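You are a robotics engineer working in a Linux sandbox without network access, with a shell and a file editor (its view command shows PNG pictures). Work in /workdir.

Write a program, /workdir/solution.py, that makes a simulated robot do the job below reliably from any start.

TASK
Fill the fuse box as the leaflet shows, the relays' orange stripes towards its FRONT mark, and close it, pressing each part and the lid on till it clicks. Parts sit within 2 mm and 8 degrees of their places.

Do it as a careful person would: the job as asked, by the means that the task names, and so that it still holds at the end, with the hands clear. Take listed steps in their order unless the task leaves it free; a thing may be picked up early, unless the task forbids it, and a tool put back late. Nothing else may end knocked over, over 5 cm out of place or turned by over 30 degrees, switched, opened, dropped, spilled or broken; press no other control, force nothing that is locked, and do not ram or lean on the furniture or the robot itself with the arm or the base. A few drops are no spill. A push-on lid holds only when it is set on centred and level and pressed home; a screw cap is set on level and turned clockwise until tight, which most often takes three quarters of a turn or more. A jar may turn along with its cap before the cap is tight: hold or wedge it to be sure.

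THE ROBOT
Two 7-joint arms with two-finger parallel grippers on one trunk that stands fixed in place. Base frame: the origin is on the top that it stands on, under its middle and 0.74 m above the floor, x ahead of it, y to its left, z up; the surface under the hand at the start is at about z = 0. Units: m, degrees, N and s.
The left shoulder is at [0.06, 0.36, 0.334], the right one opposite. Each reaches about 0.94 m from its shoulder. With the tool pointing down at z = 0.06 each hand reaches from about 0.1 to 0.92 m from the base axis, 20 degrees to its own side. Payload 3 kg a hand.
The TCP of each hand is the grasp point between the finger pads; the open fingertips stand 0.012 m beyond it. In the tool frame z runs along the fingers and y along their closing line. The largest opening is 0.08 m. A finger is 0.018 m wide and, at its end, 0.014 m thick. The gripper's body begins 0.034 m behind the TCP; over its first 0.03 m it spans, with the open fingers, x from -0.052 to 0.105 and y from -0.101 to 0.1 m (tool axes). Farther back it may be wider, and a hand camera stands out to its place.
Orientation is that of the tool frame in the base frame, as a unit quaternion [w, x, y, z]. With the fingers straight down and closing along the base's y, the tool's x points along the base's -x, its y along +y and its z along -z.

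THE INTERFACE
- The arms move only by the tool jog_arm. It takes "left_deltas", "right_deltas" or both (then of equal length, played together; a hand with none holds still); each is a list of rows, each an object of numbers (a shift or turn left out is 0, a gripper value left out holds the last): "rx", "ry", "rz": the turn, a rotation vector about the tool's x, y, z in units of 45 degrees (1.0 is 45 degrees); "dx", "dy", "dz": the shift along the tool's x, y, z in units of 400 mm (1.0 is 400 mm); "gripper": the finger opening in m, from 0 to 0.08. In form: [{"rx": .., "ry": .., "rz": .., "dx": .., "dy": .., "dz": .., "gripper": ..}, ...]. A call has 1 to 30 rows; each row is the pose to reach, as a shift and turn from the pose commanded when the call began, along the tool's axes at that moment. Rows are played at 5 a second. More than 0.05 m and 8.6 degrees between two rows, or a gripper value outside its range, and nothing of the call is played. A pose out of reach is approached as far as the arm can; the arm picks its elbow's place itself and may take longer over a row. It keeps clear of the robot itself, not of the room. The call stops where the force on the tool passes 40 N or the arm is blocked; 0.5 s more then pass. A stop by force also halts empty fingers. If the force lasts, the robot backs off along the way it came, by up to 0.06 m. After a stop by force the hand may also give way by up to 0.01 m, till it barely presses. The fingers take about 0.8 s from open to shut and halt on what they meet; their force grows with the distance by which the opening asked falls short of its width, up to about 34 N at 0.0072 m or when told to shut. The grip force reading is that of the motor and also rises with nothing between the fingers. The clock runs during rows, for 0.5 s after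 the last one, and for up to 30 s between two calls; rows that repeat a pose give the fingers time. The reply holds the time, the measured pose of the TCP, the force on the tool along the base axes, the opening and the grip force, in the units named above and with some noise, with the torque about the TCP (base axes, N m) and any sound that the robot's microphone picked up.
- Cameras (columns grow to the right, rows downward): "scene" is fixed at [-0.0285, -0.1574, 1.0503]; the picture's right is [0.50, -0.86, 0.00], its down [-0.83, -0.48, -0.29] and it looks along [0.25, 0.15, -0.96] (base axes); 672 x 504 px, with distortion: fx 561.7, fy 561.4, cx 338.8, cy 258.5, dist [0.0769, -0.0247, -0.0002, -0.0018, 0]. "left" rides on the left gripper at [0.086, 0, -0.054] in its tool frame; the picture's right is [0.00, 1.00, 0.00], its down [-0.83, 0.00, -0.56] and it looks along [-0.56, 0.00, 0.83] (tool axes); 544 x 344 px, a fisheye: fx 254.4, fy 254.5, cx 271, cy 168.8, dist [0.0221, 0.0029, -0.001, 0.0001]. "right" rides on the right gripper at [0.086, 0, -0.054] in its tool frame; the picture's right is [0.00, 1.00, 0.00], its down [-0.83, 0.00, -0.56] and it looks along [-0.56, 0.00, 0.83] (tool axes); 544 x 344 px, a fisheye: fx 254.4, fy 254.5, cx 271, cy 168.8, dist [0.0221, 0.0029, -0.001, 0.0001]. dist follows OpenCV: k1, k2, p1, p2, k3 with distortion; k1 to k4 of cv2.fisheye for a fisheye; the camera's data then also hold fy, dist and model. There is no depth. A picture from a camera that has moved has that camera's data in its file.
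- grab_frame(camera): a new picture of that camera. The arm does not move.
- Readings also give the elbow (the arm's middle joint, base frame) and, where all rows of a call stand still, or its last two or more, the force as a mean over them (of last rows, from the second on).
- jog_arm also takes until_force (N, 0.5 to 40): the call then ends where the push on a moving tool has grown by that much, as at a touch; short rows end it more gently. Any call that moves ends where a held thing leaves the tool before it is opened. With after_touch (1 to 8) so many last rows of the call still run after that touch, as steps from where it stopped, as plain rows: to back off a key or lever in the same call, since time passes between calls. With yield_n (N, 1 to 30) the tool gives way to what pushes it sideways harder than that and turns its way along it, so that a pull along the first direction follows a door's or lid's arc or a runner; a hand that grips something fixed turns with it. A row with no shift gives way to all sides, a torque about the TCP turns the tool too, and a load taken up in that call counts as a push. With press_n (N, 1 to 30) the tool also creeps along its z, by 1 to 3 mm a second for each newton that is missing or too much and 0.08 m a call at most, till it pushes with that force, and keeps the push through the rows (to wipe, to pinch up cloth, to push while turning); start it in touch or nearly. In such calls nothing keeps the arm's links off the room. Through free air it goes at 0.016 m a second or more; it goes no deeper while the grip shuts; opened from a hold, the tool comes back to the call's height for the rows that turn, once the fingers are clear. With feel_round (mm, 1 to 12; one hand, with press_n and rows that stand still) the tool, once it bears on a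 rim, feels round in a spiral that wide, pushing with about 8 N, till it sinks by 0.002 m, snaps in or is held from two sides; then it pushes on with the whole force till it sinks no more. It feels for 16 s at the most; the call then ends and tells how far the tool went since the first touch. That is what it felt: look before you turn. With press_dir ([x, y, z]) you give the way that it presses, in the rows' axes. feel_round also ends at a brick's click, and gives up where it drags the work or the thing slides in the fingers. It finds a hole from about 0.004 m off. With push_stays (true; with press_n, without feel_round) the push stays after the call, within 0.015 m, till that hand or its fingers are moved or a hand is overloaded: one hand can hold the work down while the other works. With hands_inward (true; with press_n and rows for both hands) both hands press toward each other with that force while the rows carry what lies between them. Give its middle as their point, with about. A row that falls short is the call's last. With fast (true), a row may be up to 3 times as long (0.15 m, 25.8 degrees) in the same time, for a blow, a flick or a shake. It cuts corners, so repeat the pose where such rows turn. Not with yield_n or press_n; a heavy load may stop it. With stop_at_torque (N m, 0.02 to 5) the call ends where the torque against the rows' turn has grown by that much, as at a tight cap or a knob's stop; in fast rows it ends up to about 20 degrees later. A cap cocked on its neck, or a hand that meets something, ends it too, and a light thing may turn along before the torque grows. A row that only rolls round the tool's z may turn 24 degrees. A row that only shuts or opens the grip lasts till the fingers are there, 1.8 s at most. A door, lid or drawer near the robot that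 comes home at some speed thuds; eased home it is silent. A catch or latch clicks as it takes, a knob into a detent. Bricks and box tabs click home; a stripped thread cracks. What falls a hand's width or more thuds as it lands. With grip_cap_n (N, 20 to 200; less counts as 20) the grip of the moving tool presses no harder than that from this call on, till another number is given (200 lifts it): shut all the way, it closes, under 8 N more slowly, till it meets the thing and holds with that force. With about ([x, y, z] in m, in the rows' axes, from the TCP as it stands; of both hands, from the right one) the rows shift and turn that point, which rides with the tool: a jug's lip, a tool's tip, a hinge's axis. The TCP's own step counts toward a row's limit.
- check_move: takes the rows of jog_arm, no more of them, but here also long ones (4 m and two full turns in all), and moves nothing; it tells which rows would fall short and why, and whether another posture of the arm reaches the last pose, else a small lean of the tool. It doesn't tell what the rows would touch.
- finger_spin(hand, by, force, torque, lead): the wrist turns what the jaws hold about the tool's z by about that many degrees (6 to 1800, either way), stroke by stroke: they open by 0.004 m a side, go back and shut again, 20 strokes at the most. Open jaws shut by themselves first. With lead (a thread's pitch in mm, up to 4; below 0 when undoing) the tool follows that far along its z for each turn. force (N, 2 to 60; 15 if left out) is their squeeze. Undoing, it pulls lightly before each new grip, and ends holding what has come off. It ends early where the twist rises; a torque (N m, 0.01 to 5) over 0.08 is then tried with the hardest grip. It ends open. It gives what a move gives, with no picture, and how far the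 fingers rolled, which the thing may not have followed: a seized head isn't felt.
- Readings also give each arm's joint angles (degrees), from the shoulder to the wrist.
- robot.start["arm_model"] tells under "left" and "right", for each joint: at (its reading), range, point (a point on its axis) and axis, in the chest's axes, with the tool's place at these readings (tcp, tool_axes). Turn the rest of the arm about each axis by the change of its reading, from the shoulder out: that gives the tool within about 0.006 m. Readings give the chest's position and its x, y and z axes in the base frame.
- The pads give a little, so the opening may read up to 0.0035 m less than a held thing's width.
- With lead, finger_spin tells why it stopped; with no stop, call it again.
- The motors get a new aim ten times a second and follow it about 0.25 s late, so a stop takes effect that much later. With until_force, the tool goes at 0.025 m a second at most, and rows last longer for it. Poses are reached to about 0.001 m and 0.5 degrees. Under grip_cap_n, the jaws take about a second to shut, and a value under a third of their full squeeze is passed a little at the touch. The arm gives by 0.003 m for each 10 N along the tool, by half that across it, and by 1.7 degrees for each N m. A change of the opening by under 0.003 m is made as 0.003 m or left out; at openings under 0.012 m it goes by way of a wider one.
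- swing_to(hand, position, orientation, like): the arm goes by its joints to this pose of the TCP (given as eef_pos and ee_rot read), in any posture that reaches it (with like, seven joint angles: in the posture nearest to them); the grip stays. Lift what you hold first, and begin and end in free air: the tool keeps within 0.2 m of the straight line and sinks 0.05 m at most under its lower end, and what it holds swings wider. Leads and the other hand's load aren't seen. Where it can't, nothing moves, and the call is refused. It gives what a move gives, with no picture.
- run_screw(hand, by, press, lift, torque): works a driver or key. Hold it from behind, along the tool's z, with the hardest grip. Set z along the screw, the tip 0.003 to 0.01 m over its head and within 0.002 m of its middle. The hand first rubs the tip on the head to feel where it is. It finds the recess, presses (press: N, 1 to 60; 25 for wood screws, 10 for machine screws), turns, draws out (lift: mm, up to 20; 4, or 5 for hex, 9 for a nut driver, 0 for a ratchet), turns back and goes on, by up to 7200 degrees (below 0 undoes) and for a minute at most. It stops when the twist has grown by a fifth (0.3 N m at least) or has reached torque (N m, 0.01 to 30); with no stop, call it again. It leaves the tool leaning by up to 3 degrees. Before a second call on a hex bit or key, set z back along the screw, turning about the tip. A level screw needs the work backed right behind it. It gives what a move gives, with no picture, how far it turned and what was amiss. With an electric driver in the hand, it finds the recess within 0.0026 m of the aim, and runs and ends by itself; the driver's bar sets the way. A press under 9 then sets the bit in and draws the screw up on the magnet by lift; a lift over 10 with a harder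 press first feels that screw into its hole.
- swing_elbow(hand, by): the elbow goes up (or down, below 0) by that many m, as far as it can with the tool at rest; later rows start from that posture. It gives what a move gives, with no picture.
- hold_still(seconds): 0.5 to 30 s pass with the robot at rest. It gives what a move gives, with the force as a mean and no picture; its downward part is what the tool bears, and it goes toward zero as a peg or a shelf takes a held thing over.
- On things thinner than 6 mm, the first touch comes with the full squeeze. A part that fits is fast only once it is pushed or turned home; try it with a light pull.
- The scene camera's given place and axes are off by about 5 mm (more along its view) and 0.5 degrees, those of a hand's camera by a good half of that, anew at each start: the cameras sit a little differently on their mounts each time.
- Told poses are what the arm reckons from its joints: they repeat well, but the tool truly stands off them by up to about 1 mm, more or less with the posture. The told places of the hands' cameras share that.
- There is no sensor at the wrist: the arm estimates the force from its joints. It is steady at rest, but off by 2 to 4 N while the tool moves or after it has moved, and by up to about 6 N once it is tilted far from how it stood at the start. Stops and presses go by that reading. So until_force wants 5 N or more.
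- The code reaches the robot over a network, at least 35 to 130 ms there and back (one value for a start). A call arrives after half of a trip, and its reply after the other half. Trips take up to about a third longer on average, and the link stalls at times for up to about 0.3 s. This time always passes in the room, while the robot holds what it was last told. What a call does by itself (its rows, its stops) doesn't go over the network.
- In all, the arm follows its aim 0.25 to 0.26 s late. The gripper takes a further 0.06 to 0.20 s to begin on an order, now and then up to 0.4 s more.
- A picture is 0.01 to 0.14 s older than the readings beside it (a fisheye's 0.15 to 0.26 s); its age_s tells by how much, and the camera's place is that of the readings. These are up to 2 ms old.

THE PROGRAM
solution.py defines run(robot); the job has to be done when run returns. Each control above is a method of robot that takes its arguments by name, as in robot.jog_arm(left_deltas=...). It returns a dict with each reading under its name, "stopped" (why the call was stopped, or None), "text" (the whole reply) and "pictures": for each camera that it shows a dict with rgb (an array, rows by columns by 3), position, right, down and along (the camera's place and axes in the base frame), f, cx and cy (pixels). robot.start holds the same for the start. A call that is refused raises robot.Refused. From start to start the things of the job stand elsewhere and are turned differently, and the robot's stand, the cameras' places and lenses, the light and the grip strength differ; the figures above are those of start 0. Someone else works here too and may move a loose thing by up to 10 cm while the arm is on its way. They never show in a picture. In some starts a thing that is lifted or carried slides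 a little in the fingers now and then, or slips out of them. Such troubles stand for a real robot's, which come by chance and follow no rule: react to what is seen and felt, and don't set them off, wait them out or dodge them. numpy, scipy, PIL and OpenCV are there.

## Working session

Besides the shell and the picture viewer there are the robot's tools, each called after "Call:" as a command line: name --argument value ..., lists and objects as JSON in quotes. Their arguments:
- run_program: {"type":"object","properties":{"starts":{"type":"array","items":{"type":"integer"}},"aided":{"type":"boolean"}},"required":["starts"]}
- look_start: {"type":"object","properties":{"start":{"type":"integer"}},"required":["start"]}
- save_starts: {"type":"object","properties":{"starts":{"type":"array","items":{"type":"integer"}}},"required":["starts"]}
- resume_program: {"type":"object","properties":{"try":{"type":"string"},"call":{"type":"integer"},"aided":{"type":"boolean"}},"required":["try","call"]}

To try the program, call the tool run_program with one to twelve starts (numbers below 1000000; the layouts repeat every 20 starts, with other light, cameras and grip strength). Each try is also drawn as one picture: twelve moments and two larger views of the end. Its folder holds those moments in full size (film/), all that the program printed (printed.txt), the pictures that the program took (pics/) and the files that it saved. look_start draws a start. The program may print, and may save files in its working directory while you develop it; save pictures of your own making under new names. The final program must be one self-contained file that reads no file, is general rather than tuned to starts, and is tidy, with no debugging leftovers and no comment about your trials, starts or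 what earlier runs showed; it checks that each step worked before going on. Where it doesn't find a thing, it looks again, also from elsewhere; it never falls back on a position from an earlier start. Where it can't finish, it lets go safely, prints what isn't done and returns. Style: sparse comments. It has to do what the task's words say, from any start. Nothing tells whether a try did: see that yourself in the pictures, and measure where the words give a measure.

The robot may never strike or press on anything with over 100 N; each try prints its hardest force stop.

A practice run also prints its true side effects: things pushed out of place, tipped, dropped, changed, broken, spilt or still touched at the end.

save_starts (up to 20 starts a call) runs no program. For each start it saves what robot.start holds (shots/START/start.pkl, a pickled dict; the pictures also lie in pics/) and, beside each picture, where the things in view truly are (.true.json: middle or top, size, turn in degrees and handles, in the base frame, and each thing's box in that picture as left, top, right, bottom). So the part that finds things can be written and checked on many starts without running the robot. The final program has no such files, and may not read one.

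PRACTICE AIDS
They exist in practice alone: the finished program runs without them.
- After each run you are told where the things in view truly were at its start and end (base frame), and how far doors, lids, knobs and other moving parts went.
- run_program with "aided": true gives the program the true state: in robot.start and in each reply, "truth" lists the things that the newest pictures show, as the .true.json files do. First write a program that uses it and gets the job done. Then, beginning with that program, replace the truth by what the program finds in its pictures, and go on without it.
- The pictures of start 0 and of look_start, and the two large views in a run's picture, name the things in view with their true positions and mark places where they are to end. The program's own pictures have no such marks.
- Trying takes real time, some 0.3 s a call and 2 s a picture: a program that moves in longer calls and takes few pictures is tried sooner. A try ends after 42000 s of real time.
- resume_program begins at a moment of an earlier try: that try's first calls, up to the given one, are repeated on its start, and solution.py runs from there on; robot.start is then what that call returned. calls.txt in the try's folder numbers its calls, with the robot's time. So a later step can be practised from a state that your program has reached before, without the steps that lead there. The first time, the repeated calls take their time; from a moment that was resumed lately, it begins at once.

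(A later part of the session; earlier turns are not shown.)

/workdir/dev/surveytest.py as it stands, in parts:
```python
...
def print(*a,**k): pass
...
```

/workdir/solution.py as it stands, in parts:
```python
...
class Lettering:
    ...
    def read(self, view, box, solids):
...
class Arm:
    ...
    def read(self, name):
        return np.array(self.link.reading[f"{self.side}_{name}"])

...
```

Call:
run_program --starts '[575,562,570,576,578,579,561,572,563,567]'

```text
start 575: the program ran to its end; ended at 1347 s after 765 calls; force stops 2, the hardest at 42 N; side effects: none; picture: runs/061_start575/film.png
truly, at the start (base frame, m): black cube relay middle [0.297, 0.225, 0.031], turned -90.0 degrees; grey cube relay middle [0.347, 0.231, 0.031], turned 8.0 degrees; black cube relay middle [0.227, 0.225, 0.031], turned -90.0 degrees; blue micro relay middle [0.367, 0.158, 0.031], turned -90.0 degrees; white micro relay middle [0.227, 0.158, 0.031], turned -90.0 degrees; blue micro relay middle [0.297, 0.158, 0.031], turned -90.0 degrees; green cartridge fuse middle [0.432, -0.192, 0.023], turned -90.0 degrees; pink cartridge fuse middle [0.382, -0.17, 0.023], turned -90.0 degrees; yellow cartridge fuse middle [0.432, -0.238, 0.023], turned -90.0 degrees; blue cartridge fuse middle [0.382, -0.26, 0.023], turned -90.0 degrees; red cartridge fuse middle [0.382, -0.215, 0.023], turned -90.0 degrees; red blade fuse middle [0.302, -0.198, 0.023], turned -90.0 degrees; blue blade fuse middle [0.227, -0.234, 0.023], turned -90.0 degrees; orange blade fuse middle [0.302, -0.27, 0.023], turned -90.0 degrees; yellow blade fuse middle [0.227, -0.162, 0.023], turned -90.0 degrees; red blade fuse middle [0.227, -0.27, 0.023], turned -90.0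 degrees
truly, at the end (base frame, m): black cube relay middle [0.297, -0.012, 0.045], turned -90.0 degrees; grey cube relay middle [0.297, 0.032, 0.045], turned -90.0 degrees; black cube relay middle [0.297, 0.076, 0.045], turned -90.0 degrees; blue micro relay middle [0.297, -0.048, 0.045], turned -90.0 degrees; white micro relay middle [0.297, -0.076, 0.045], turned -90.0 degrees; blue micro relay middle [0.297, -0.104, 0.045], turned -90.0 degrees; green cartridge fuse middle [0.256, 0.076, 0.052], turned -90.0 degrees; pink cartridge fuse middle [0.256, 0.033, 0.052], turned -90.0 degrees; yellow cartridge fuse middle [0.256, -0.01, 0.052], turned -90.0 degrees; blue cartridge fuse middle [0.256, -0.053, 0.052], turned -90.0 degrees; red cartridge fuse middle [0.256, -0.097, 0.052], turned -90.0 degrees; red blade fuse middle [0.218, 0.084, 0.049], turned -90.0 degrees; blue blade fuse middle [0.218, 0.057, 0.049], turned -90.0 degrees; orange blade fuse middle [0.218, 0.03, 0.049], turned -90.0 degrees; yellow blade fuse middle [0.218, 0.003, 0.049], turned -90.0 degrees; red blade fuse middle [0.218, -0.024, 0.049], turned -90.0 degrees

start 562: the program ran to its end; ended at 1524 s after 832 calls; force stops 3, the hardest at 56 N; side effects: none; picture: runs/061_start562/film.png
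truly, at the start (base frame, m): black cube relay middle [0.247, 0.275, 0.031], turned -90.0 degrees; grey cube relay middle [0.317, 0.275, 0.031], turned -90.0 degrees; black cube relay middle [0.177, 0.275, 0.031], turned -90.0 degrees; blue micro relay middle [0.317, 0.208, 0.031], turned -90.0 degrees; white micro relay middle [0.177, 0.208, 0.031], turned -90.0 degrees; blue micro relay middle [0.247, 0.208, 0.031], turned -90.0 degrees; green cartridge fuse middle [0.382, -0.142, 0.023], turned -90.0 degrees; pink cartridge fuse middle [0.313, -0.109, 0.018], turned -3.0 degrees; yellow cartridge fuse middle [0.382, -0.188, 0.023], turned -90.0 degrees; blue cartridge fuse middle [0.332, -0.21, 0.023], turned -90.0 degrees; red cartridge fuse middle [0.332, -0.165, 0.023], turned -90.0 degrees; red blade fuse middle [0.271, -0.132, 0.015], turned 136.0 degrees; blue blade fuse middle [0.177, -0.184, 0.023], turned -90.0 degrees; orange blade fuse middle [0.252, -0.22, 0.023], turned -90.0 degrees; yellow blade fuse middle [0.177, -0.112, 0.023], turned -90.0 degrees; red blade fuse middle [0.177, -0.22, 0.023], turned -90.0 degrees
truly, at the end (base frame, m): black cube relay middle [0.247, 0.125, 0.045], turned -90.0 degrees; grey cube relay middle [0.247, 0.081, 0.045], turned -90.0 degrees; black cube relay middle [0.247, 0.037, 0.045], turned -91.0 degrees; blue micro relay middle [0.247, -0.055, 0.045], turned -90.0 degrees; white micro relay middle [0.247, -0.027, 0.045], turned -90.0 degrees; blue micro relay middle [0.247, 0.001, 0.045], turned -90.0 degrees; green cartridge fuse middle [0.206, 0.125, 0.052], turned -90.0 degrees; pink cartridge fuse middle [0.206, 0.082, 0.052], turned 90.0 degrees; yellow cartridge fuse middle [0.206, 0.039, 0.052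], turned -90.0 degrees; blue cartridge fuse middle [0.206, -0.004, 0.052], turned -90.0 degrees; red cartridge fuse middle [0.206, -0.047, 0.052], turned -90.0 degrees; red blade fuse middle [0.168, 0.026, 0.049], turned 90.0 degrees; blue blade fuse middle [0.168, -0.055, 0.049], turned -90.0 degrees; orange blade fuse middle [0.168, 0.08, 0.049], turned -90.0 degrees; yellow blade fuse middle [0.168, 0.053, 0.049], turned -90.0 degrees; red blade fuse middle [0.168, 0.134, 0.049], turned -90.0 degrees

start 570: the program ran to its end; ended at 1235 s after 722 calls; force stops 3, the hardest at 46 N; side effects: none; picture: runs/061_start570/film.png
truly, at the start (base frame, m): black cube relay middle [0.347, 0.325, 0.031], turned -90.0 degrees; grey cube relay middle [0.417, 0.325, 0.031], turned -90.0 degrees; black cube relay middle [0.277, 0.325, 0.031], turned -90.0 degrees; blue micro relay middle [0.417, 0.258, 0.031], turned -90.0 degrees; white micro relay middle [0.277, 0.258, 0.031], turned -90.0 degrees; blue micro relay middle [0.347, 0.258, 0.031], turned -90.0 degrees; green cartridge fuse middle [0.482, -0.092, 0.023], turned -90.0 degrees; pink cartridge fuse middle [0.414, -0.052, 0.018], turned -69.0 degrees; yellow cartridge fuse middle [0.482, -0.138, 0.023], turned -90.0 degrees; blue cartridge fuse middle [0.432, -0.16, 0.023], turned -90.0 degrees; red cartridge fuse middle [0.432, -0.115, 0.023], turned -90.0 degrees; red blade fuse middle [0.352, -0.098, 0.023], turned -90.0 degrees; blue blade fuse middle [0.277, -0.134, 0.023], turned -90.0 degrees; orange blade fuse middle [0.352, -0.17, 0.023], turned -90.0 degrees; yellow blade fuse middle [0.277, -0.062, 0.023], turned -90.0 degrees; red blade fuse middle [0.277, -0.17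, 0.023], turned -90.0 degrees
truly, at the end (base frame, m): black cube relay middle [0.348, 0.088, 0.045], turned -90.0 degrees; grey cube relay middle [0.348, 0.132, 0.045], turned -90.0 degrees; black cube relay middle [0.348, 0.176, 0.045], turned -90.0 degrees; blue micro relay middle [0.348, -0.004, 0.045], turned -89.0 degrees; white micro relay middle [0.348, 0.024, 0.045], turned -90.0 degrees; blue micro relay middle [0.348, 0.052, 0.045], turned -90.0 degrees; green cartridge fuse middle [0.307, 0.177, 0.052], turned -90.0 degrees; pink cartridge fuse middle [0.307, 0.133, 0.052], turned 90.0 degrees; yellow cartridge fuse middle [0.307, 0.09, 0.052], turned -90.0 degrees; blue cartridge fuse middle [0.307, 0.047, 0.052], turned -90.0 degrees; red cartridge fuse middle [0.307, 0.004, 0.052], turned -90.0 degrees; red blade fuse middle [0.269, 0.185, 0.049], turned -90.0 degrees; blue blade fuse middle [0.269, -0.004, 0.049], turned -90.0 degrees; orange blade fuse middle [0.269, 0.131, 0.049], turned -90.0 degrees; yellow blade fuse middle [0.269, 0.104, 0.049], turned -90.0 degrees; red blade fuse middle [0.269, 0.077, 0.049], turned -90.0 degrees

start 576: the program ran to its end; ended at 2255 s after 1152 calls; force stops 1, the hardest at 40 N; side effects: none; picture: runs/061_start576/film.png
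truly, at the start (base frame, m): black cube relay middle [0.347, 0.275, 0.031], turned -90.0 degrees; grey cube relay middle [0.417, 0.275, 0.031], turned -90.0 degrees; black cube relay middle [0.277, 0.275, 0.031], turned -90.0 degrees; blue micro relay middle [0.405, 0.234, 0.02], turned -14.0 degrees; white micro relay middle [0.277, 0.208, 0.031], turned -90.0 degrees; blue micro relay middle [0.347, 0.208, 0.031], turned -90.0 degrees; green cartridge fuse middle [0.482, -0.142, 0.023], turned -90.0 degrees; pink cartridge fuse middle [0.432, -0.12, 0.023], turned -90.0 degrees; yellow cartridge fuse middle [0.482, -0.188, 0.023], turned -90.0 degrees; blue cartridge fuse middle [0.432, -0.21, 0.023], turned -90.0 degrees; red cartridge fuse middle [0.432, -0.165, 0.023], turned -90.0 degrees; red blade fuse middle [0.352, -0.148, 0.023], turned -90.0 degrees; blue blade fuse middle [0.292, -0.168, 0.015], turned -112.0 degrees; orange blade fuse middle [0.352, -0.22, 0.023], turned -90.0 degrees; yellow blade fuse middle [0.277, -0.112, 0.023], turned -90.0 degrees; red blade fuse middle [0.304, -0.222, 0.015], turned 3.0 degrees
truly, at the end (base frame, m): black cube relay middle [0.347, 0.038, 0.045], turned -90.0 degrees; grey cube relay middle [0.347, 0.082, 0.045], turned -90.0 degrees; black cube relay middle [0.347, 0.126, 0.045], turned -90.0 degrees; blue micro relay middle [0.347, -0.054, 0.045], turned -90.0 degrees; white micro relay middle [0.347, -0.026, 0.045], turned -90.0 degrees; blue micro relay middle [0.347, 0.002, 0.045], turned -90.0 degrees; green cartridge fuse middle [0.306, 0.126, 0.052], turned -90.0 degrees; pink cartridge fuse middle [0.306, 0.083, 0.052], turned -90.0 degrees; yellow cartridge fuse middle [0.306, 0.04, 0.052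], turned -90.0 degrees; blue cartridge fuse middle [0.306, -0.003, 0.052], turned -91.0 degrees; red cartridge fuse middle [0.306, -0.047, 0.052], turned -90.0 degrees; red blade fuse middle [0.269, 0.134, 0.049], turned -90.0 degrees; blue blade fuse middle [0.268, -0.055, 0.049], turned 90.0 degrees; orange blade fuse middle [0.268, 0.08, 0.049], turned -90.0 degrees; yellow blade fuse middle [0.268, 0.053, 0.049], turned -90.0 degrees; red blade fuse middle [0.268, 0.026, 0.049], turned -90.0 degrees
Setback: no free way for the right hand.
Setback: the green cartridge fuse is not where it was seen.
Setback: a part slipped out of the fingers.
Setback: a part slipped out of the fingers.

start 578: the program ran to its end; ended at 1458 s after 823 calls; force stops 1, the hardest at 40 N; side effects: none; picture: runs/061_start578/film.png
truly, at the start (base frame, m): black cube relay middle [0.347, 0.325, 0.031], turned -90.0 degrees; grey cube relay middle [0.417, 0.325, 0.031], turned -90.0 degrees; black cube relay middle [0.277, 0.325, 0.031], turned -90.0 degrees; blue micro relay middle [0.417, 0.258, 0.031], turned -90.0 degrees; white micro relay middle [0.277, 0.258, 0.031], turned -90.0 degrees; blue micro relay middle [0.347, 0.258, 0.031], turned -90.0 degrees; green cartridge fuse middle [0.482, -0.092, 0.023], turned -90.0 degrees; pink cartridge fuse middle [0.432, -0.07, 0.023], turned -90.0 degrees; yellow cartridge fuse middle [0.482, -0.138, 0.023], turned -90.0 degrees; blue cartridge fuse middle [0.432, -0.16, 0.023], turned -90.0 degrees; red cartridge fuse middle [0.432, -0.115, 0.023], turned -90.0 degrees; red blade fuse middle [0.352, -0.098, 0.023], turned -90.0 degrees; blue blade fuse middle [0.277, -0.134, 0.023], turned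 -90.0 degrees; orange blade fuse middle [0.368, -0.197, 0.009], turned -150.0 degrees; yellow blade fuse middle [0.291, -0.042, 0.015], turned -80.0 degrees; red blade fuse middle [0.277, -0.17, 0.023], turned -90.0 degrees
truly, at the end (base frame, m): black cube relay middle [0.348, 0.088, 0.045], turned -89.0 degrees; grey cube relay middle [0.347, 0.132, 0.045], turned -90.0 degrees; black cube relay middle [0.347, 0.176, 0.045], turned -90.0 degrees; blue micro relay middle [0.348, -0.003, 0.045], turned -89.0 degrees; white micro relay middle [0.348, 0.025, 0.045], turned -90.0 degrees; blue micro relay middle [0.348, 0.053, 0.045], turned -90.0 degrees; green cartridge fuse middle [0.306, 0.177, 0.052], turned -90.0 degrees; pink cartridge fuse middle [0.306, 0.134, 0.052], turned -90.0 degrees; yellow cartridge fuse middle [0.307, 0.09, 0.052], turned -90.0 degrees; blue cartridge fuse middle [0.307, 0.047, 0.052], turned -90.0 degrees; red cartridge fuse middle [0.307, 0.004, 0.052], turned -89.0 degrees; red blade fuse middle [0.268, 0.185, 0.049], turned -90.0 degrees; blue blade fuse middle [0.269, -0.004, 0.049], turned -90.0 degrees; orange blade fuse middle [0.268, 0.131, 0.049], turned -90.0 degrees; yellow blade fuse middle [0.269, 0.104, 0.049], turned -90.0 degrees; red blade fuse middle [0.269, 0.077, 0.049], turned -90.0 degrees

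start 579: the program ran to its end; ended at 1553 s after 837 calls; force stops 0; side effects: none; picture: runs/061_start579/film.png
truly, at the start (base frame, m): black cube relay middle [0.297, 0.125, 0.031], turned -90.0 degrees; grey cube relay middle [0.367, 0.125, 0.031], turned -90.0 degrees; black cube relay middle [0.227, 0.125, 0.031], turned -90.0 degrees; blue micro relay middle [0.367, 0.058, 0.031], turned -90.0 degrees; white micro relay middle [0.227, 0.058, 0.031], turned -90.0 degrees; blue micro relay middle [0.297, 0.058, 0.031], turned -90.0 degrees; green cartridge fuse middle [0.432, -0.292, 0.023], turned -90.0 degrees; pink cartridge fuse middle [0.382, -0.27, 0.023], turned -90.0 degrees; yellow cartridge fuse middle [0.432, -0.338, 0.023], turned -90.0 degrees; blue cartridge fuse middle [0.382, -0.36, 0.023], turned -90.0 degrees; red cartridge fuse middle [0.382, -0.315, 0.023], turned -90.0 degrees; red blade fuse middle [0.302, -0.298, 0.023], turned -90.0 degrees; blue blade fuse middle [0.25, -0.344, 0.015], turned 150.0 degrees; orange blade fuse middle [0.302, -0.37, 0.023], turned -90.0 degrees; yellow blade fuse middle [0.227, -0.262, 0.023], turned -90.0 degrees; red blade fuse middle [0.23, -0.418, 0.003], turned 115.0 degrees
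truly, at the end (base frame, m): black cube relay middle [0.297, -0.113, 0.045], turned -90.0 degrees; grey cube relay middle [0.297, -0.069, 0.045], turned -90.0 degrees; black cube relay middle [0.297, -0.025, 0.045], turned -90.0 degrees; blue micro relay middle [0.297, -0.205, 0.045], turned -90.0 degrees; white micro relay middle [0.297, -0.177, 0.045], turned -90.0 degrees; blue micro relay middle [0.297, -0.149, 0.045], turned -90.0 degrees; green cartridge fuse middle [0.256, -0.025, 0.052], turned -90.0 degrees; pink cartridge fuse middle [0.256, -0.068, 0.052], turned -90.0 degrees; yellow cartridge fuse middle [0.256, -0.111, 0.052], turned -90.0 degrees; blue cartridge fuse middle [0.256, -0.154, 0.052], turned -90.0 degrees; red cartridge fuse middle [0.256, -0.198, 0.052], turned -89.0 degrees; red blade fuse middle [0.218, -0.017, 0.049], turned -90.0 degrees; blue blade fuse middle [0.218, -0.206, 0.049], turned 90.0 degrees; orange blade fuse middle [0.218, -0.071, 0.049], turned -90.0 degrees; yellow blade fuse middle [0.218, -0.098, 0.049], turned -90.0 degrees; red blade fuse middle [0.218, -0.125, 0.049], turned 90.0 degrees

start 561: the program ran to its end; ended at 1649 s after 868 calls; force stops 1, the hardest at 54 N; side effects: none; picture: runs/061_start561/film.png
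truly, at the start (base frame, m): black cube relay middle [0.297, 0.225, 0.031], turned -90.0 degrees; grey cube relay middle [0.367, 0.225, 0.031], turned -90.0 degrees; black cube relay middle [0.227, 0.225, 0.031], turned -90.0 degrees; blue micro relay middle [0.388, 0.186, 0.02], turned -52.0 degrees; white micro relay middle [0.227, 0.158, 0.031], turned -90.0 degrees; blue micro relay middle [0.297, 0.158, 0.031], turned -90.0 degrees; green cartridge fuse middle [0.432, -0.192, 0.023], turned -90.0 degrees; pink cartridge fuse middle [0.382, -0.17, 0.023], turned -90.0 degrees; yellow cartridge fuse middle [0.432, -0.238, 0.023], turned -90.0 degrees; blue cartridge fuse middle [0.382, -0.26, 0.023], turned -90.0 degrees; red cartridge fuse middle [0.382, -0.215, 0.023], turned -90.0 degrees; red blade fuse middle [0.302, -0.198, 0.023], turned -90.0 degrees; blue blade fuse middle [0.227, -0.234, 0.023], turned -90.0 degrees; orange blade fuse middle [0.302, -0.27, 0.023], turned -90.0 degrees; yellow blade fuse middle [0.254, -0.162, 0.015], turned -148.0 degrees; red blade fuse middle [0.227, -0.27, 0.023], turned -90.0 degrees
truly, at the end (base frame, m): black cube relay middle [0.298, -0.013, 0.045], turned -90.0 degrees; grey cube relay middle [0.298, 0.031, 0.045], turned -90.0 degrees; black cube relay middle [0.298, 0.075, 0.045], turned -90.0 degrees; blue micro relay middle [0.298, -0.105, 0.045], turned -90.0 degrees; white micro relay middle [0.298, -0.077, 0.045], turned -90.0 degrees; blue micro relay middle [0.298, -0.049, 0.045], turned -90.0 degrees; green cartridge fuse middle [0.257, 0.076, 0.052], turned -90.0 degrees; pink cartridge fuse middle [0.257, 0.033, 0.052], turned -90.0 degrees; yellow cartridge fuse middle [0.257, -0.011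, 0.052], turned -90.0 degrees; blue cartridge fuse middle [0.257, -0.054, 0.052], turned -89.0 degrees; red cartridge fuse middle [0.257, -0.097, 0.052], turned -90.0 degrees; red blade fuse middle [0.219, -0.024, 0.049], turned -90.0 degrees; blue blade fuse middle [0.219, -0.105, 0.049], turned -90.0 degrees; orange blade fuse middle [0.219, 0.03, 0.049], turned -90.0 degrees; yellow blade fuse middle [0.219, 0.003, 0.049], turned 90.0 degrees; red blade fuse middle [0.219, 0.084, 0.049], turned -90.0 degrees
Setback: no free way for the left hand.

start 572: the program ran to its end; ended at 1502 s after 828 calls; force stops 2, the hardest at 40 N; side effects: none; picture: runs/061_start572/film.png
truly, at the start (base frame, m): black cube relay middle [0.347, 0.225, 0.031], turned -90.0 degrees; grey cube relay middle [0.417, 0.225, 0.031], turned -90.0 degrees; black cube relay middle [0.277, 0.225, 0.031], turned -90.0 degrees; blue micro relay middle [0.417, 0.158, 0.031], turned -90.0 degrees; white micro relay middle [0.277, 0.158, 0.031], turned -90.0 degrees; blue micro relay middle [0.347, 0.158, 0.031], turned -90.0 degrees; green cartridge fuse middle [0.482, -0.192, 0.023], turned -90.0 degrees; pink cartridge fuse middle [0.432, -0.17, 0.023], turned -90.0 degrees; yellow cartridge fuse middle [0.482, -0.238, 0.023], turned -90.0 degrees; blue cartridge fuse middle [0.432, -0.26, 0.023], turned -90.0 degrees; red cartridge fuse middle [0.432, -0.215, 0.023], turned -90.0 degrees; red blade fuse middle [0.352, -0.198, 0.023], turned -90.0 degrees; blue blade fuse middle [0.291, -0.216, 0.015], turned 180.0 degrees; orange blade fuse middle [0.352, -0.27, 0.023], turned -90.0 degrees; yellow blade fuse middle [0.303, -0.161, 0.015], turned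 160.0 degrees; red blade fuse middle [0.277, -0.27, 0.023], turned -90.0 degrees
truly, at the end (base frame, m): black cube relay middle [0.348, 0.076, 0.045], turned -91.0 degrees; grey cube relay middle [0.348, 0.032, 0.045], turned -91.0 degrees; black cube relay middle [0.347, -0.012, 0.045], turned -90.0 degrees; blue micro relay middle [0.347, -0.104, 0.045], turned -91.0 degrees; white micro relay middle [0.347, -0.076, 0.045], turned -90.0 degrees; blue micro relay middle [0.347, -0.048, 0.045], turned -90.0 degrees; green cartridge fuse middle [0.307, 0.077, 0.052], turned -90.0 degrees; pink cartridge fuse middle [0.307, 0.034, 0.052], turned -90.0 degrees; yellow cartridge fuse middle [0.306, -0.009, 0.052], turned -90.0 degrees; blue cartridge fuse middle [0.306, -0.053, 0.052], turned -89.0 degrees; red cartridge fuse middle [0.306, -0.096, 0.052], turned -90.0 degrees; red blade fuse middle [0.269, 0.085, 0.049], turned -90.0 degrees; blue blade fuse middle [0.268, -0.104, 0.049], turned 90.0 degrees; orange blade fuse middle [0.269, 0.031, 0.049], turned -90.0 degrees; yellow blade fuse middle [0.268, 0.004, 0.049], turned 90.0 degrees; red blade fuse middle [0.268, -0.023, 0.049], turned -90.0 degrees

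start 563: the program ran to its end; ended at 1425 s after 805 calls; force stops 2, the hardest at 50 N; side effects: none; picture: runs/061_start563/film.png
truly, at the start (base frame, m): black cube relay middle [0.297, 0.225, 0.031], turned -90.0 degrees; grey cube relay middle [0.367, 0.225, 0.031], turned -90.0 degrees; black cube relay middle [0.227, 0.225, 0.031], turned -90.0 degrees; blue micro relay middle [0.382, 0.188, 0.02], turned 119.0 degrees; white micro relay middle [0.227, 0.158, 0.031], turned -90.0 degrees; blue micro relay middle [0.277, 0.186, 0.02], turned -153.0 degrees; green cartridge fuse middle [0.432, -0.192, 0.023], turned -90.0 degrees; pink cartridge fuse middle [0.382, -0.17, 0.023], turned -90.0 degrees; yellow cartridge fuse middle [0.432, -0.238, 0.023], turned -90.0 degrees; blue cartridge fuse middle [0.382, -0.26, 0.023], turned -90.0 degrees; red cartridge fuse middle [0.382, -0.215, 0.023], turned -90.0 degrees; red blade fuse middle [0.302, -0.198, 0.023], turned -90.0 degrees; blue blade fuse middle [0.227, -0.234, 0.023], turned -90.0 degrees; orange blade fuse middle [0.302, -0.27, 0.023], turned -90.0 degrees; yellow blade fuse middle [0.224, -0.145, 0.015], turned 153.0 degrees; red blade fuse middle [0.227, -0.27, 0.023], turned -90.0 degrees
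truly, at the end (base frame, m): black cube relay middle [0.298, -0.012, 0.045], turned -90.0 degrees; grey cube relay middle [0.298, 0.032, 0.045], turned -89.0 degrees; black cube relay middle [0.298, 0.076, 0.045], turned -89.0 degrees; blue micro relay middle [0.299, -0.104, 0.045], turned -90.0 degrees; white micro relay middle [0.299, -0.076, 0.045], turned -90.0 degrees; blue micro relay middle [0.299, -0.048, 0.045], turned -90.0 degrees; green cartridge fuse middle [0.257, 0.076, 0.052], turned -90.0 degrees; pink cartridge fuse middle [0.257, 0.033, 0.052], turned -90.0 degrees; yellow cartridge fuse middle [0.257, -0.01, 0.052], turned -90.0 degrees; blue cartridge fuse middle [0.258, -0.054, 0.052], turned -90.0 degrees; red cartridge fuse middle [0.258, -0.097, 0.052], turned -90.0 degrees; red blade fuse middle [0.219, 0.084, 0.049], turned 90.0 degrees; blue blade fuse middle [0.22, -0.105, 0.049], turned -90.0 degrees; orange blade fuse middle [0.219, 0.03, 0.049], turned -90.0 degrees; yellow blade fuse middle [0.219, 0.003, 0.049], turned 90.0 degrees; red blade fuse middle [0.22, -0.024, 0.049], turned -90.0 degrees

start 567: the program ran to its end; ended at 1211 s after 714 calls; force stops 0; side effects: none; picture: runs/061_start567/film.png
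truly, at the start (base frame, m): black cube relay middle [0.347, 0.275, 0.031], turned -90.0 degrees; grey cube relay middle [0.417, 0.275, 0.031], turned -90.0 degrees; black cube relay middle [0.277, 0.275, 0.031], turned -90.0 degrees; blue micro relay middle [0.417, 0.208, 0.031], turned -90.0 degrees; white micro relay middle [0.277, 0.208, 0.031], turned -90.0 degrees; blue micro relay middle [0.347, 0.208, 0.031], turned -90.0 degrees; green cartridge fuse middle [0.464, -0.123, 0.018], turned -72.0 degrees; pink cartridge fuse middle [0.412, -0.108, 0.018], turned -33.0 degrees; yellow cartridge fuse middle [0.482, -0.188, 0.023], turned -90.0 degrees; blue cartridge fuse middle [0.432, -0.21, 0.023], turned -90.0 degrees; red cartridge fuse middle [0.432, -0.165, 0.023], turned -90.0 degrees; red blade fuse middle [0.352, -0.148, 0.023], turned -90.0 degrees; blue blade fuse middle [0.277, -0.184, 0.023], turned -90.0 degrees; orange blade fuse middle [0.352, -0.22, 0.023], turned -90.0 degrees; yellow blade fuse middle [0.277, -0.112, 0.023], turned -90.0 degrees; red blade fuse middle [0.277, -0.22, 0.023], turned -90.0 degrees
truly, at the end (base frame, m): black cube relay middle [0.348, 0.038, 0.045], turned -90.0 degrees; grey cube relay middle [0.348, 0.082, 0.045], turned -90.0 degrees; black cube relay middle [0.348, 0.126, 0.045], turned -90.0 degrees; blue micro relay middle [0.348, -0.054, 0.045], turned -90.0 degrees; white micro relay middle [0.348, -0.026, 0.045], turned -90.0 degrees; blue micro relay middle [0.348, 0.002, 0.045], turned -90.0 degrees; green cartridge fuse middle [0.307, 0.126, 0.052], turned 89.0 degrees; pink cartridge fuse middle [0.307, 0.083, 0.052], turned 90.0 degrees; yellow cartridge fuse middle [0.307, 0.04, 0.052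], turned -91.0 degrees; blue cartridge fuse middle [0.307, -0.003, 0.052], turned -90.0 degrees; red cartridge fuse middle [0.307, -0.046, 0.052], turned -90.0 degrees; red blade fuse middle [0.269, 0.134, 0.049], turned -90.0 degrees; blue blade fuse middle [0.269, -0.055, 0.049], turned -90.0 degrees; orange blade fuse middle [0.269, 0.08, 0.049], turned -90.0 degrees; yellow blade fuse middle [0.269, 0.053, 0.049], turned -90.0 degrees; red blade fuse middle [0.269, 0.026, 0.049], turned -90.0 degrees
```

```bash
cd /workdir && md5sum solution.py dev/solution_final_061.py runs/061_start575/solution.py && cat dev/ends.py && for s in 575 562 570 576 578 579 561 572 563 567; do echo "== $s"; cat runs/061_start$s/printed.txt; done; python dev/ends.py 061_start575 061_start562 061_start570 061_start576 061_start578 061_start579 061_start561 061_start572 061_start563 061_start567; ls -la ends.png; ls runs/061_start575/film
```

```text
447a2ced77c209a407b54736a1824f3d  solution.py
447a2ced77c209a407b54736a1824f3d  dev/solution_final_061.py
447a2ced77c209a407b54736a1824f3d  runs/061_start575/solution.py
import sys, glob, os, json, cv2, numpy as np
# left: end of the film; right: the last close picture that shows the middle of the box before the lid is fetched
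cells = []
for run in sys.argv[1:]:
    d = 'runs/' + run
    film = cv2.imread(sorted(glob.glob(d + '/film/*.png'))[-1])
    hsv = cv2.cvtColor(film, cv2.COLOR_BGR2HSV)
    m = ((hsv[..., 0] > 45) & (hsv[..., 0] < 95) & (hsv[..., 1] > 50)).astype(np.uint8)
    m = cv2.morphologyEx(m, cv2.MORPH_OPEN, np.ones((5, 5)))
    ys, xs = np.nonzero(m); cx, cy = int((np.percentile(xs, 1) + np.percentile(xs, 99)) / 2), int((np.percentile(ys, 1) + np.percentile(ys, 99)) / 2)
    s = film.shape[1] / 672
    crop = cv2.resize(cv2.getRectSubPix(film, (int(330 * s), int(250 * s)), (cx, cy)), (528, 400), interpolation=cv2.INTER_CUBIC)
    pics = sorted(glob.glob(d + '/pics/*.png'), key=lambda f: int(os.path.basename(f).split('_')[0]))
    j = json.load(open(pics[-1][:-3] + 'json')); a = np.array(j['along']) * (1, 1, 0)
    mid = np.array(j['position']) + 0.086 * a / np.linalg.norm(a); mid[2] = 0.063
    best = None
    for f in pics[-32:-3]:
        j = json.load(open(f[:-3] + 'json')); q = np.array([j['right'], j['down'], j['along']]) @ (mid - j['position'])
        r = np.hypot(*q[:2]); px = q[:2] / r * np.arctan2(r, q[2]) * 256 + (271, 169)
        steep = (j['position'][2] - 0.063) / np.linalg.norm(q) ** 3
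        if 60 < px[0] < 480 and 30 < px[1] < 220 and (best is None or steep > best[0]): best = steep, f, px
    last = cv2.resize(cv2.getRectSubPix(cv2.imread(best[1]), (200, 200), tuple(map(float, best[2]))), (400, 400), interpolation=cv2.INTER_CUBIC) if best else np.zeros((400, 400, 3), np.uint8)
    cv2.putText(crop, run, (5, 22), 0, 0.7, (0, 255, 255), 2)
    cells.append(np.hstack([crop, last]))
if len(cells) % 2: cells.append(0 * cells[0])
cv2.imwrite('ends.png', np.vstack([np.hstack(cells[i:i + 2]) for i in range(0, len(cells), 2)]))
== 575
== 562
== 570
== 576
Setback: no free way for the right hand.
Setback: the green cartridge fuse is not where it was seen.
Setback: a part slipped out of the fingers.
Setback: a part slipped out of the fingers.
== 578
== 579
== 561
Setback: no free way for the left hand.
== 572
== 563
== 567
-rw-r--r-- 1 agent agent 4142922 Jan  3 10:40 ends.png
00_0s.png
01_37s.png
02_78s.png
03_118s.png
04_207s.png
05_309s.png
06_474s.png
07_649s.png
08_843s.png
09_984s.png
10_1160s.png
11_1347s.png
```

View /workdir/ends.png

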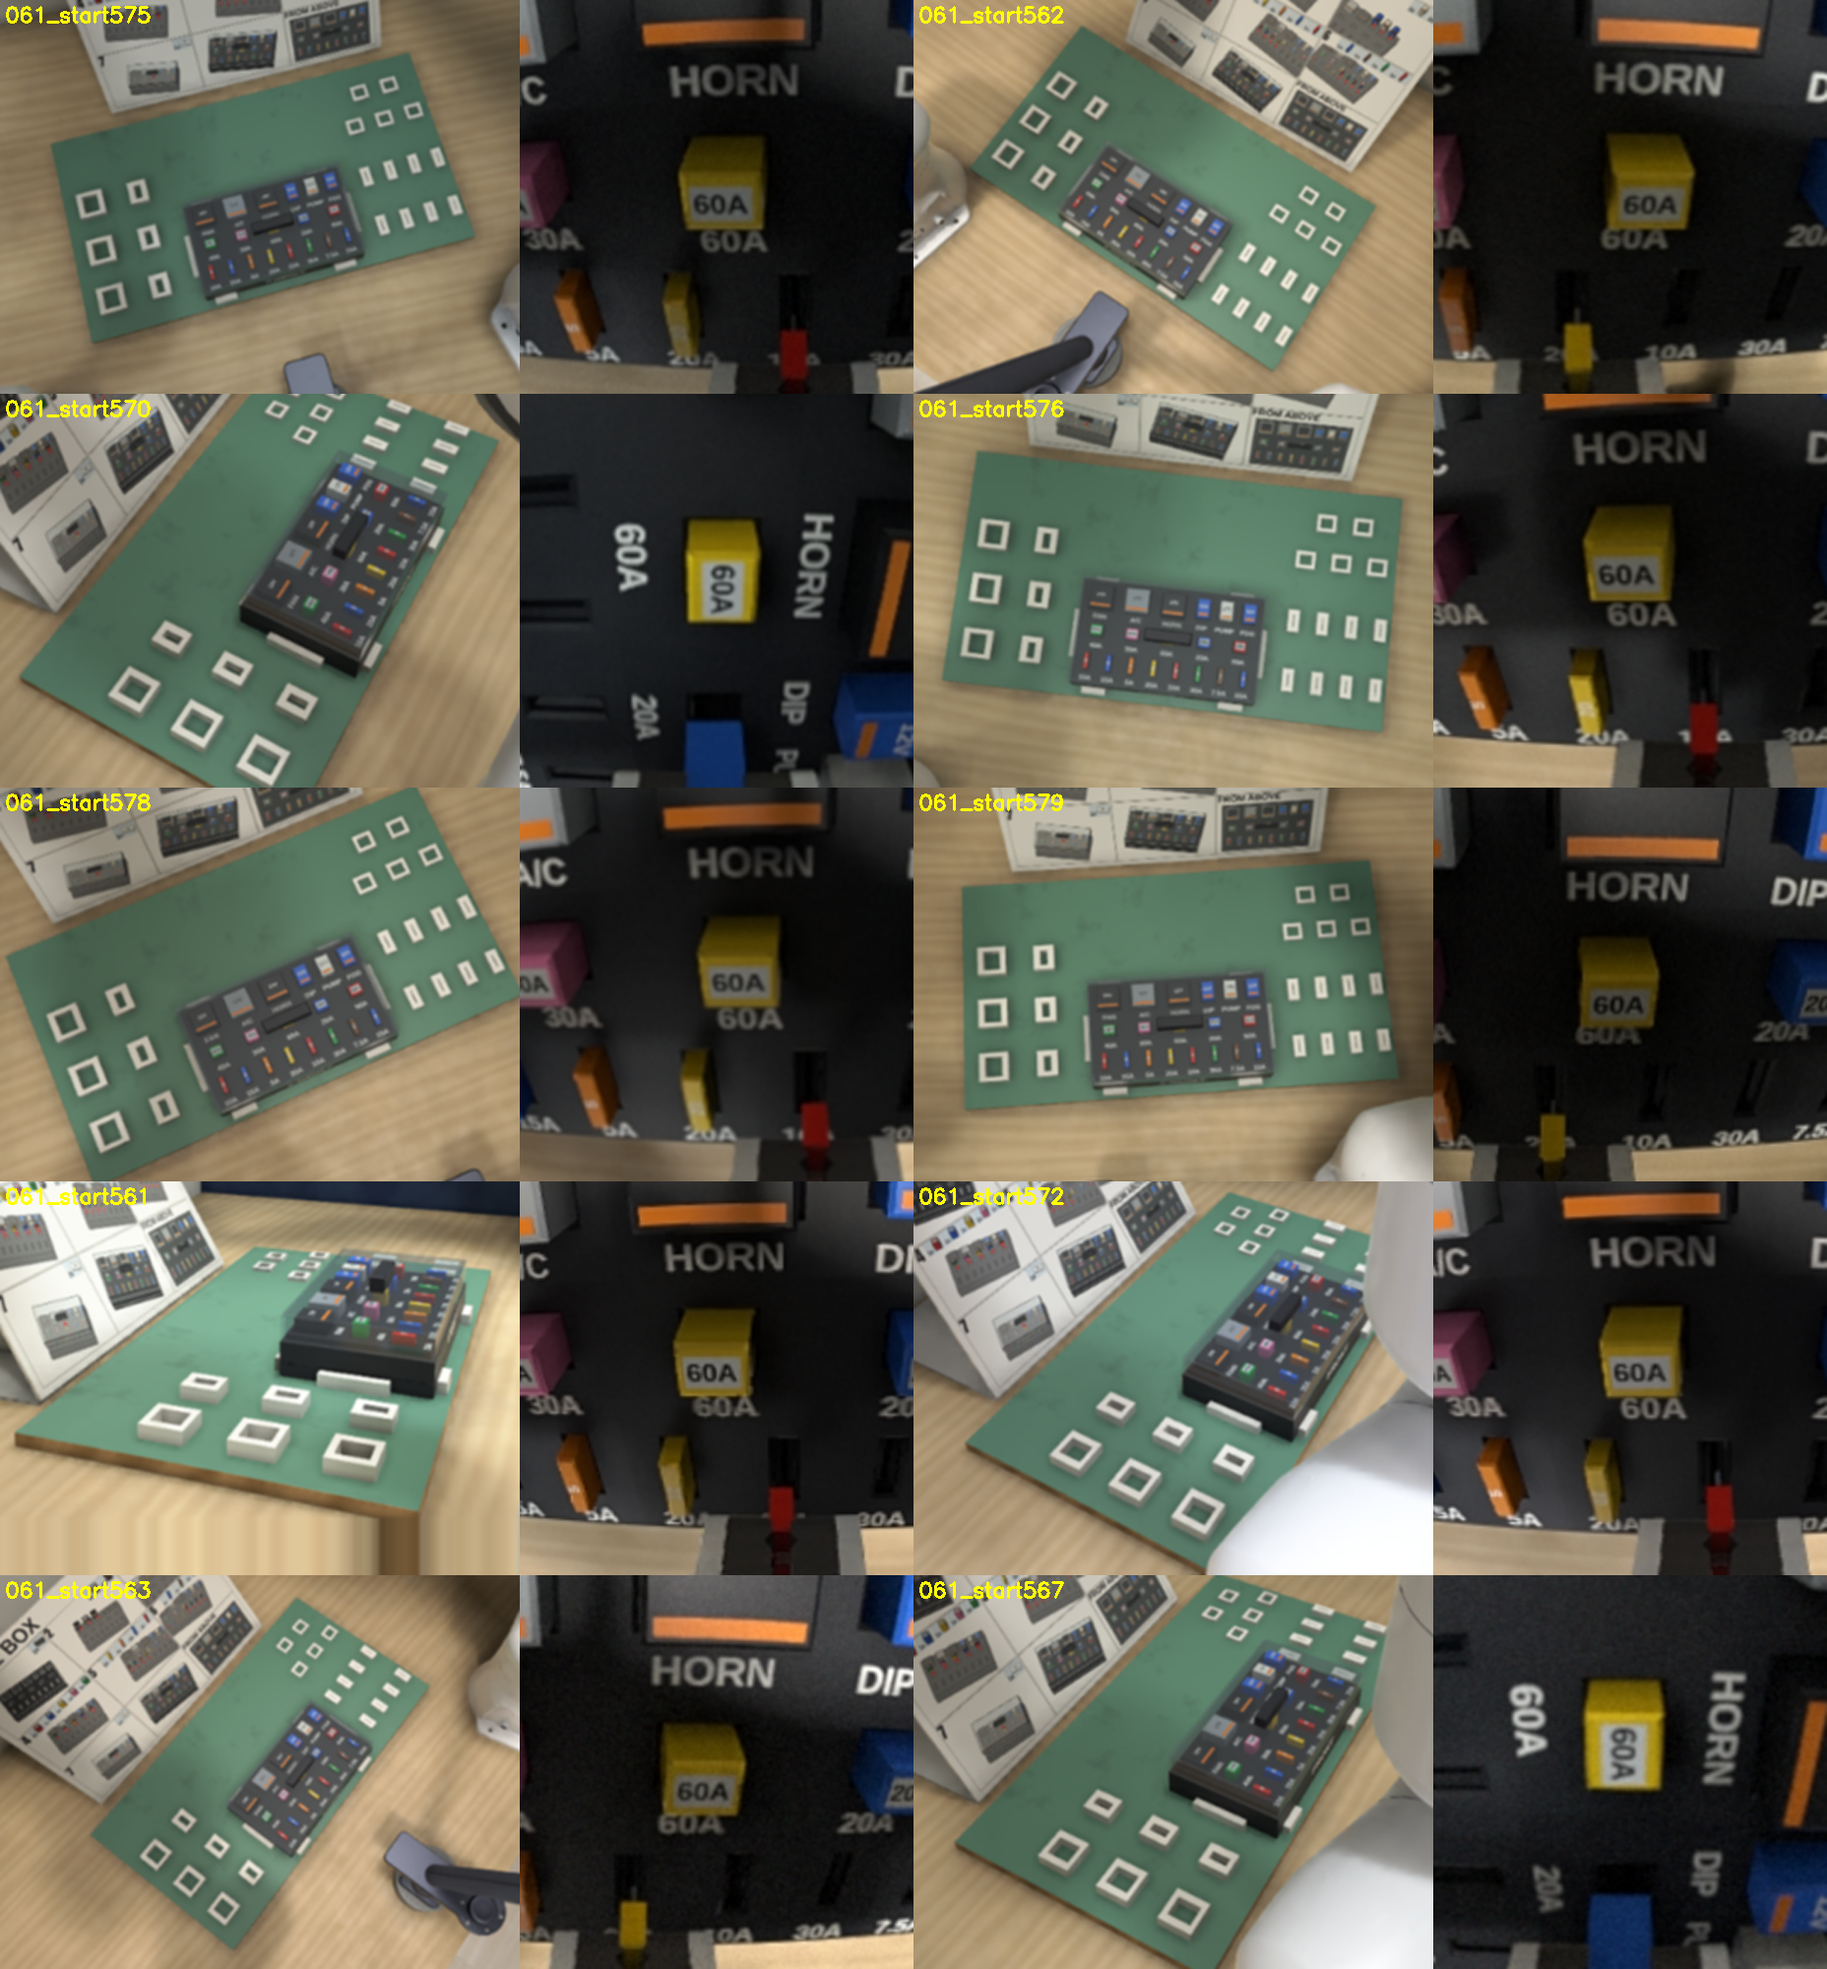

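```bash
cd /workdir && python -c "import ast;ast.parse(open('solution.py').read());print('parses')" && md5sum solution.py && grep -nE "print\(|open\(|pickle|truth|dbg|imwrite|imread" solution.py; echo ---; grep -nE "#" solution.py | grep -v -- "-----" | cut -c1-170
```

```text
parses
447a2ced77c209a407b54736a1824f3d  solution.py
1916:                print(f"Setback: {setback}.")
1973:        print(f"Stopped: {setback}. Not fitted:", ", ".join(part.name for part in job.parts if not part.home))
---
147:# Kit frame: origin on the table under the box's middle, FRONT towards -x.
379:# Hue in degrees, least and most saturation.
412:    # Glare adds white but takes no colour away, so bright pixels are not scaled down.
479:# Part frame: origin in the middle of the top face, z out of it, a relay's stripe towards -x.
498:            core = 1 if self.keyed else 0.75  # a label's rim blurs into the body's colour
510:# The lid's handle is its body; the clear shell says nothing in a picture.
515:# The holders on the board: the kind that each takes, its outside, and the height of its floor.
618:                # The upright faces of a colourless part take on the table's tint.
773:GIVE, SPRAWL = 0.33, 0.1  # mm per newton that a pressing hand yields upwards, and away from its shoulder
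785:        self.limits[0, 3] = np.radians(30)  # straighter than this, the elbow gains no reach
1009:        time.sleep(0.4)  # the picture lags behind the readings
1064:        # An elbow that leans back may drift outwards.
1094:            # On a long straight way the hand passes near its shoulder, and the elbow leans far back.
1120:        # On the way home the elbow comes to lean back, and must not do so sideways.
1207:# Handing over: how deep the second hand takes the part, where it starts and looks from, and the x and z to meet at.
1364:            # The elbow of an arm that leans back or is folded tight drifts sideways.
1597:# Where a part is offered to its socket, along and across the pads.
1599:# Tries at pressing a part home: the radius and force of a wiggle that frees it, then the push.
```

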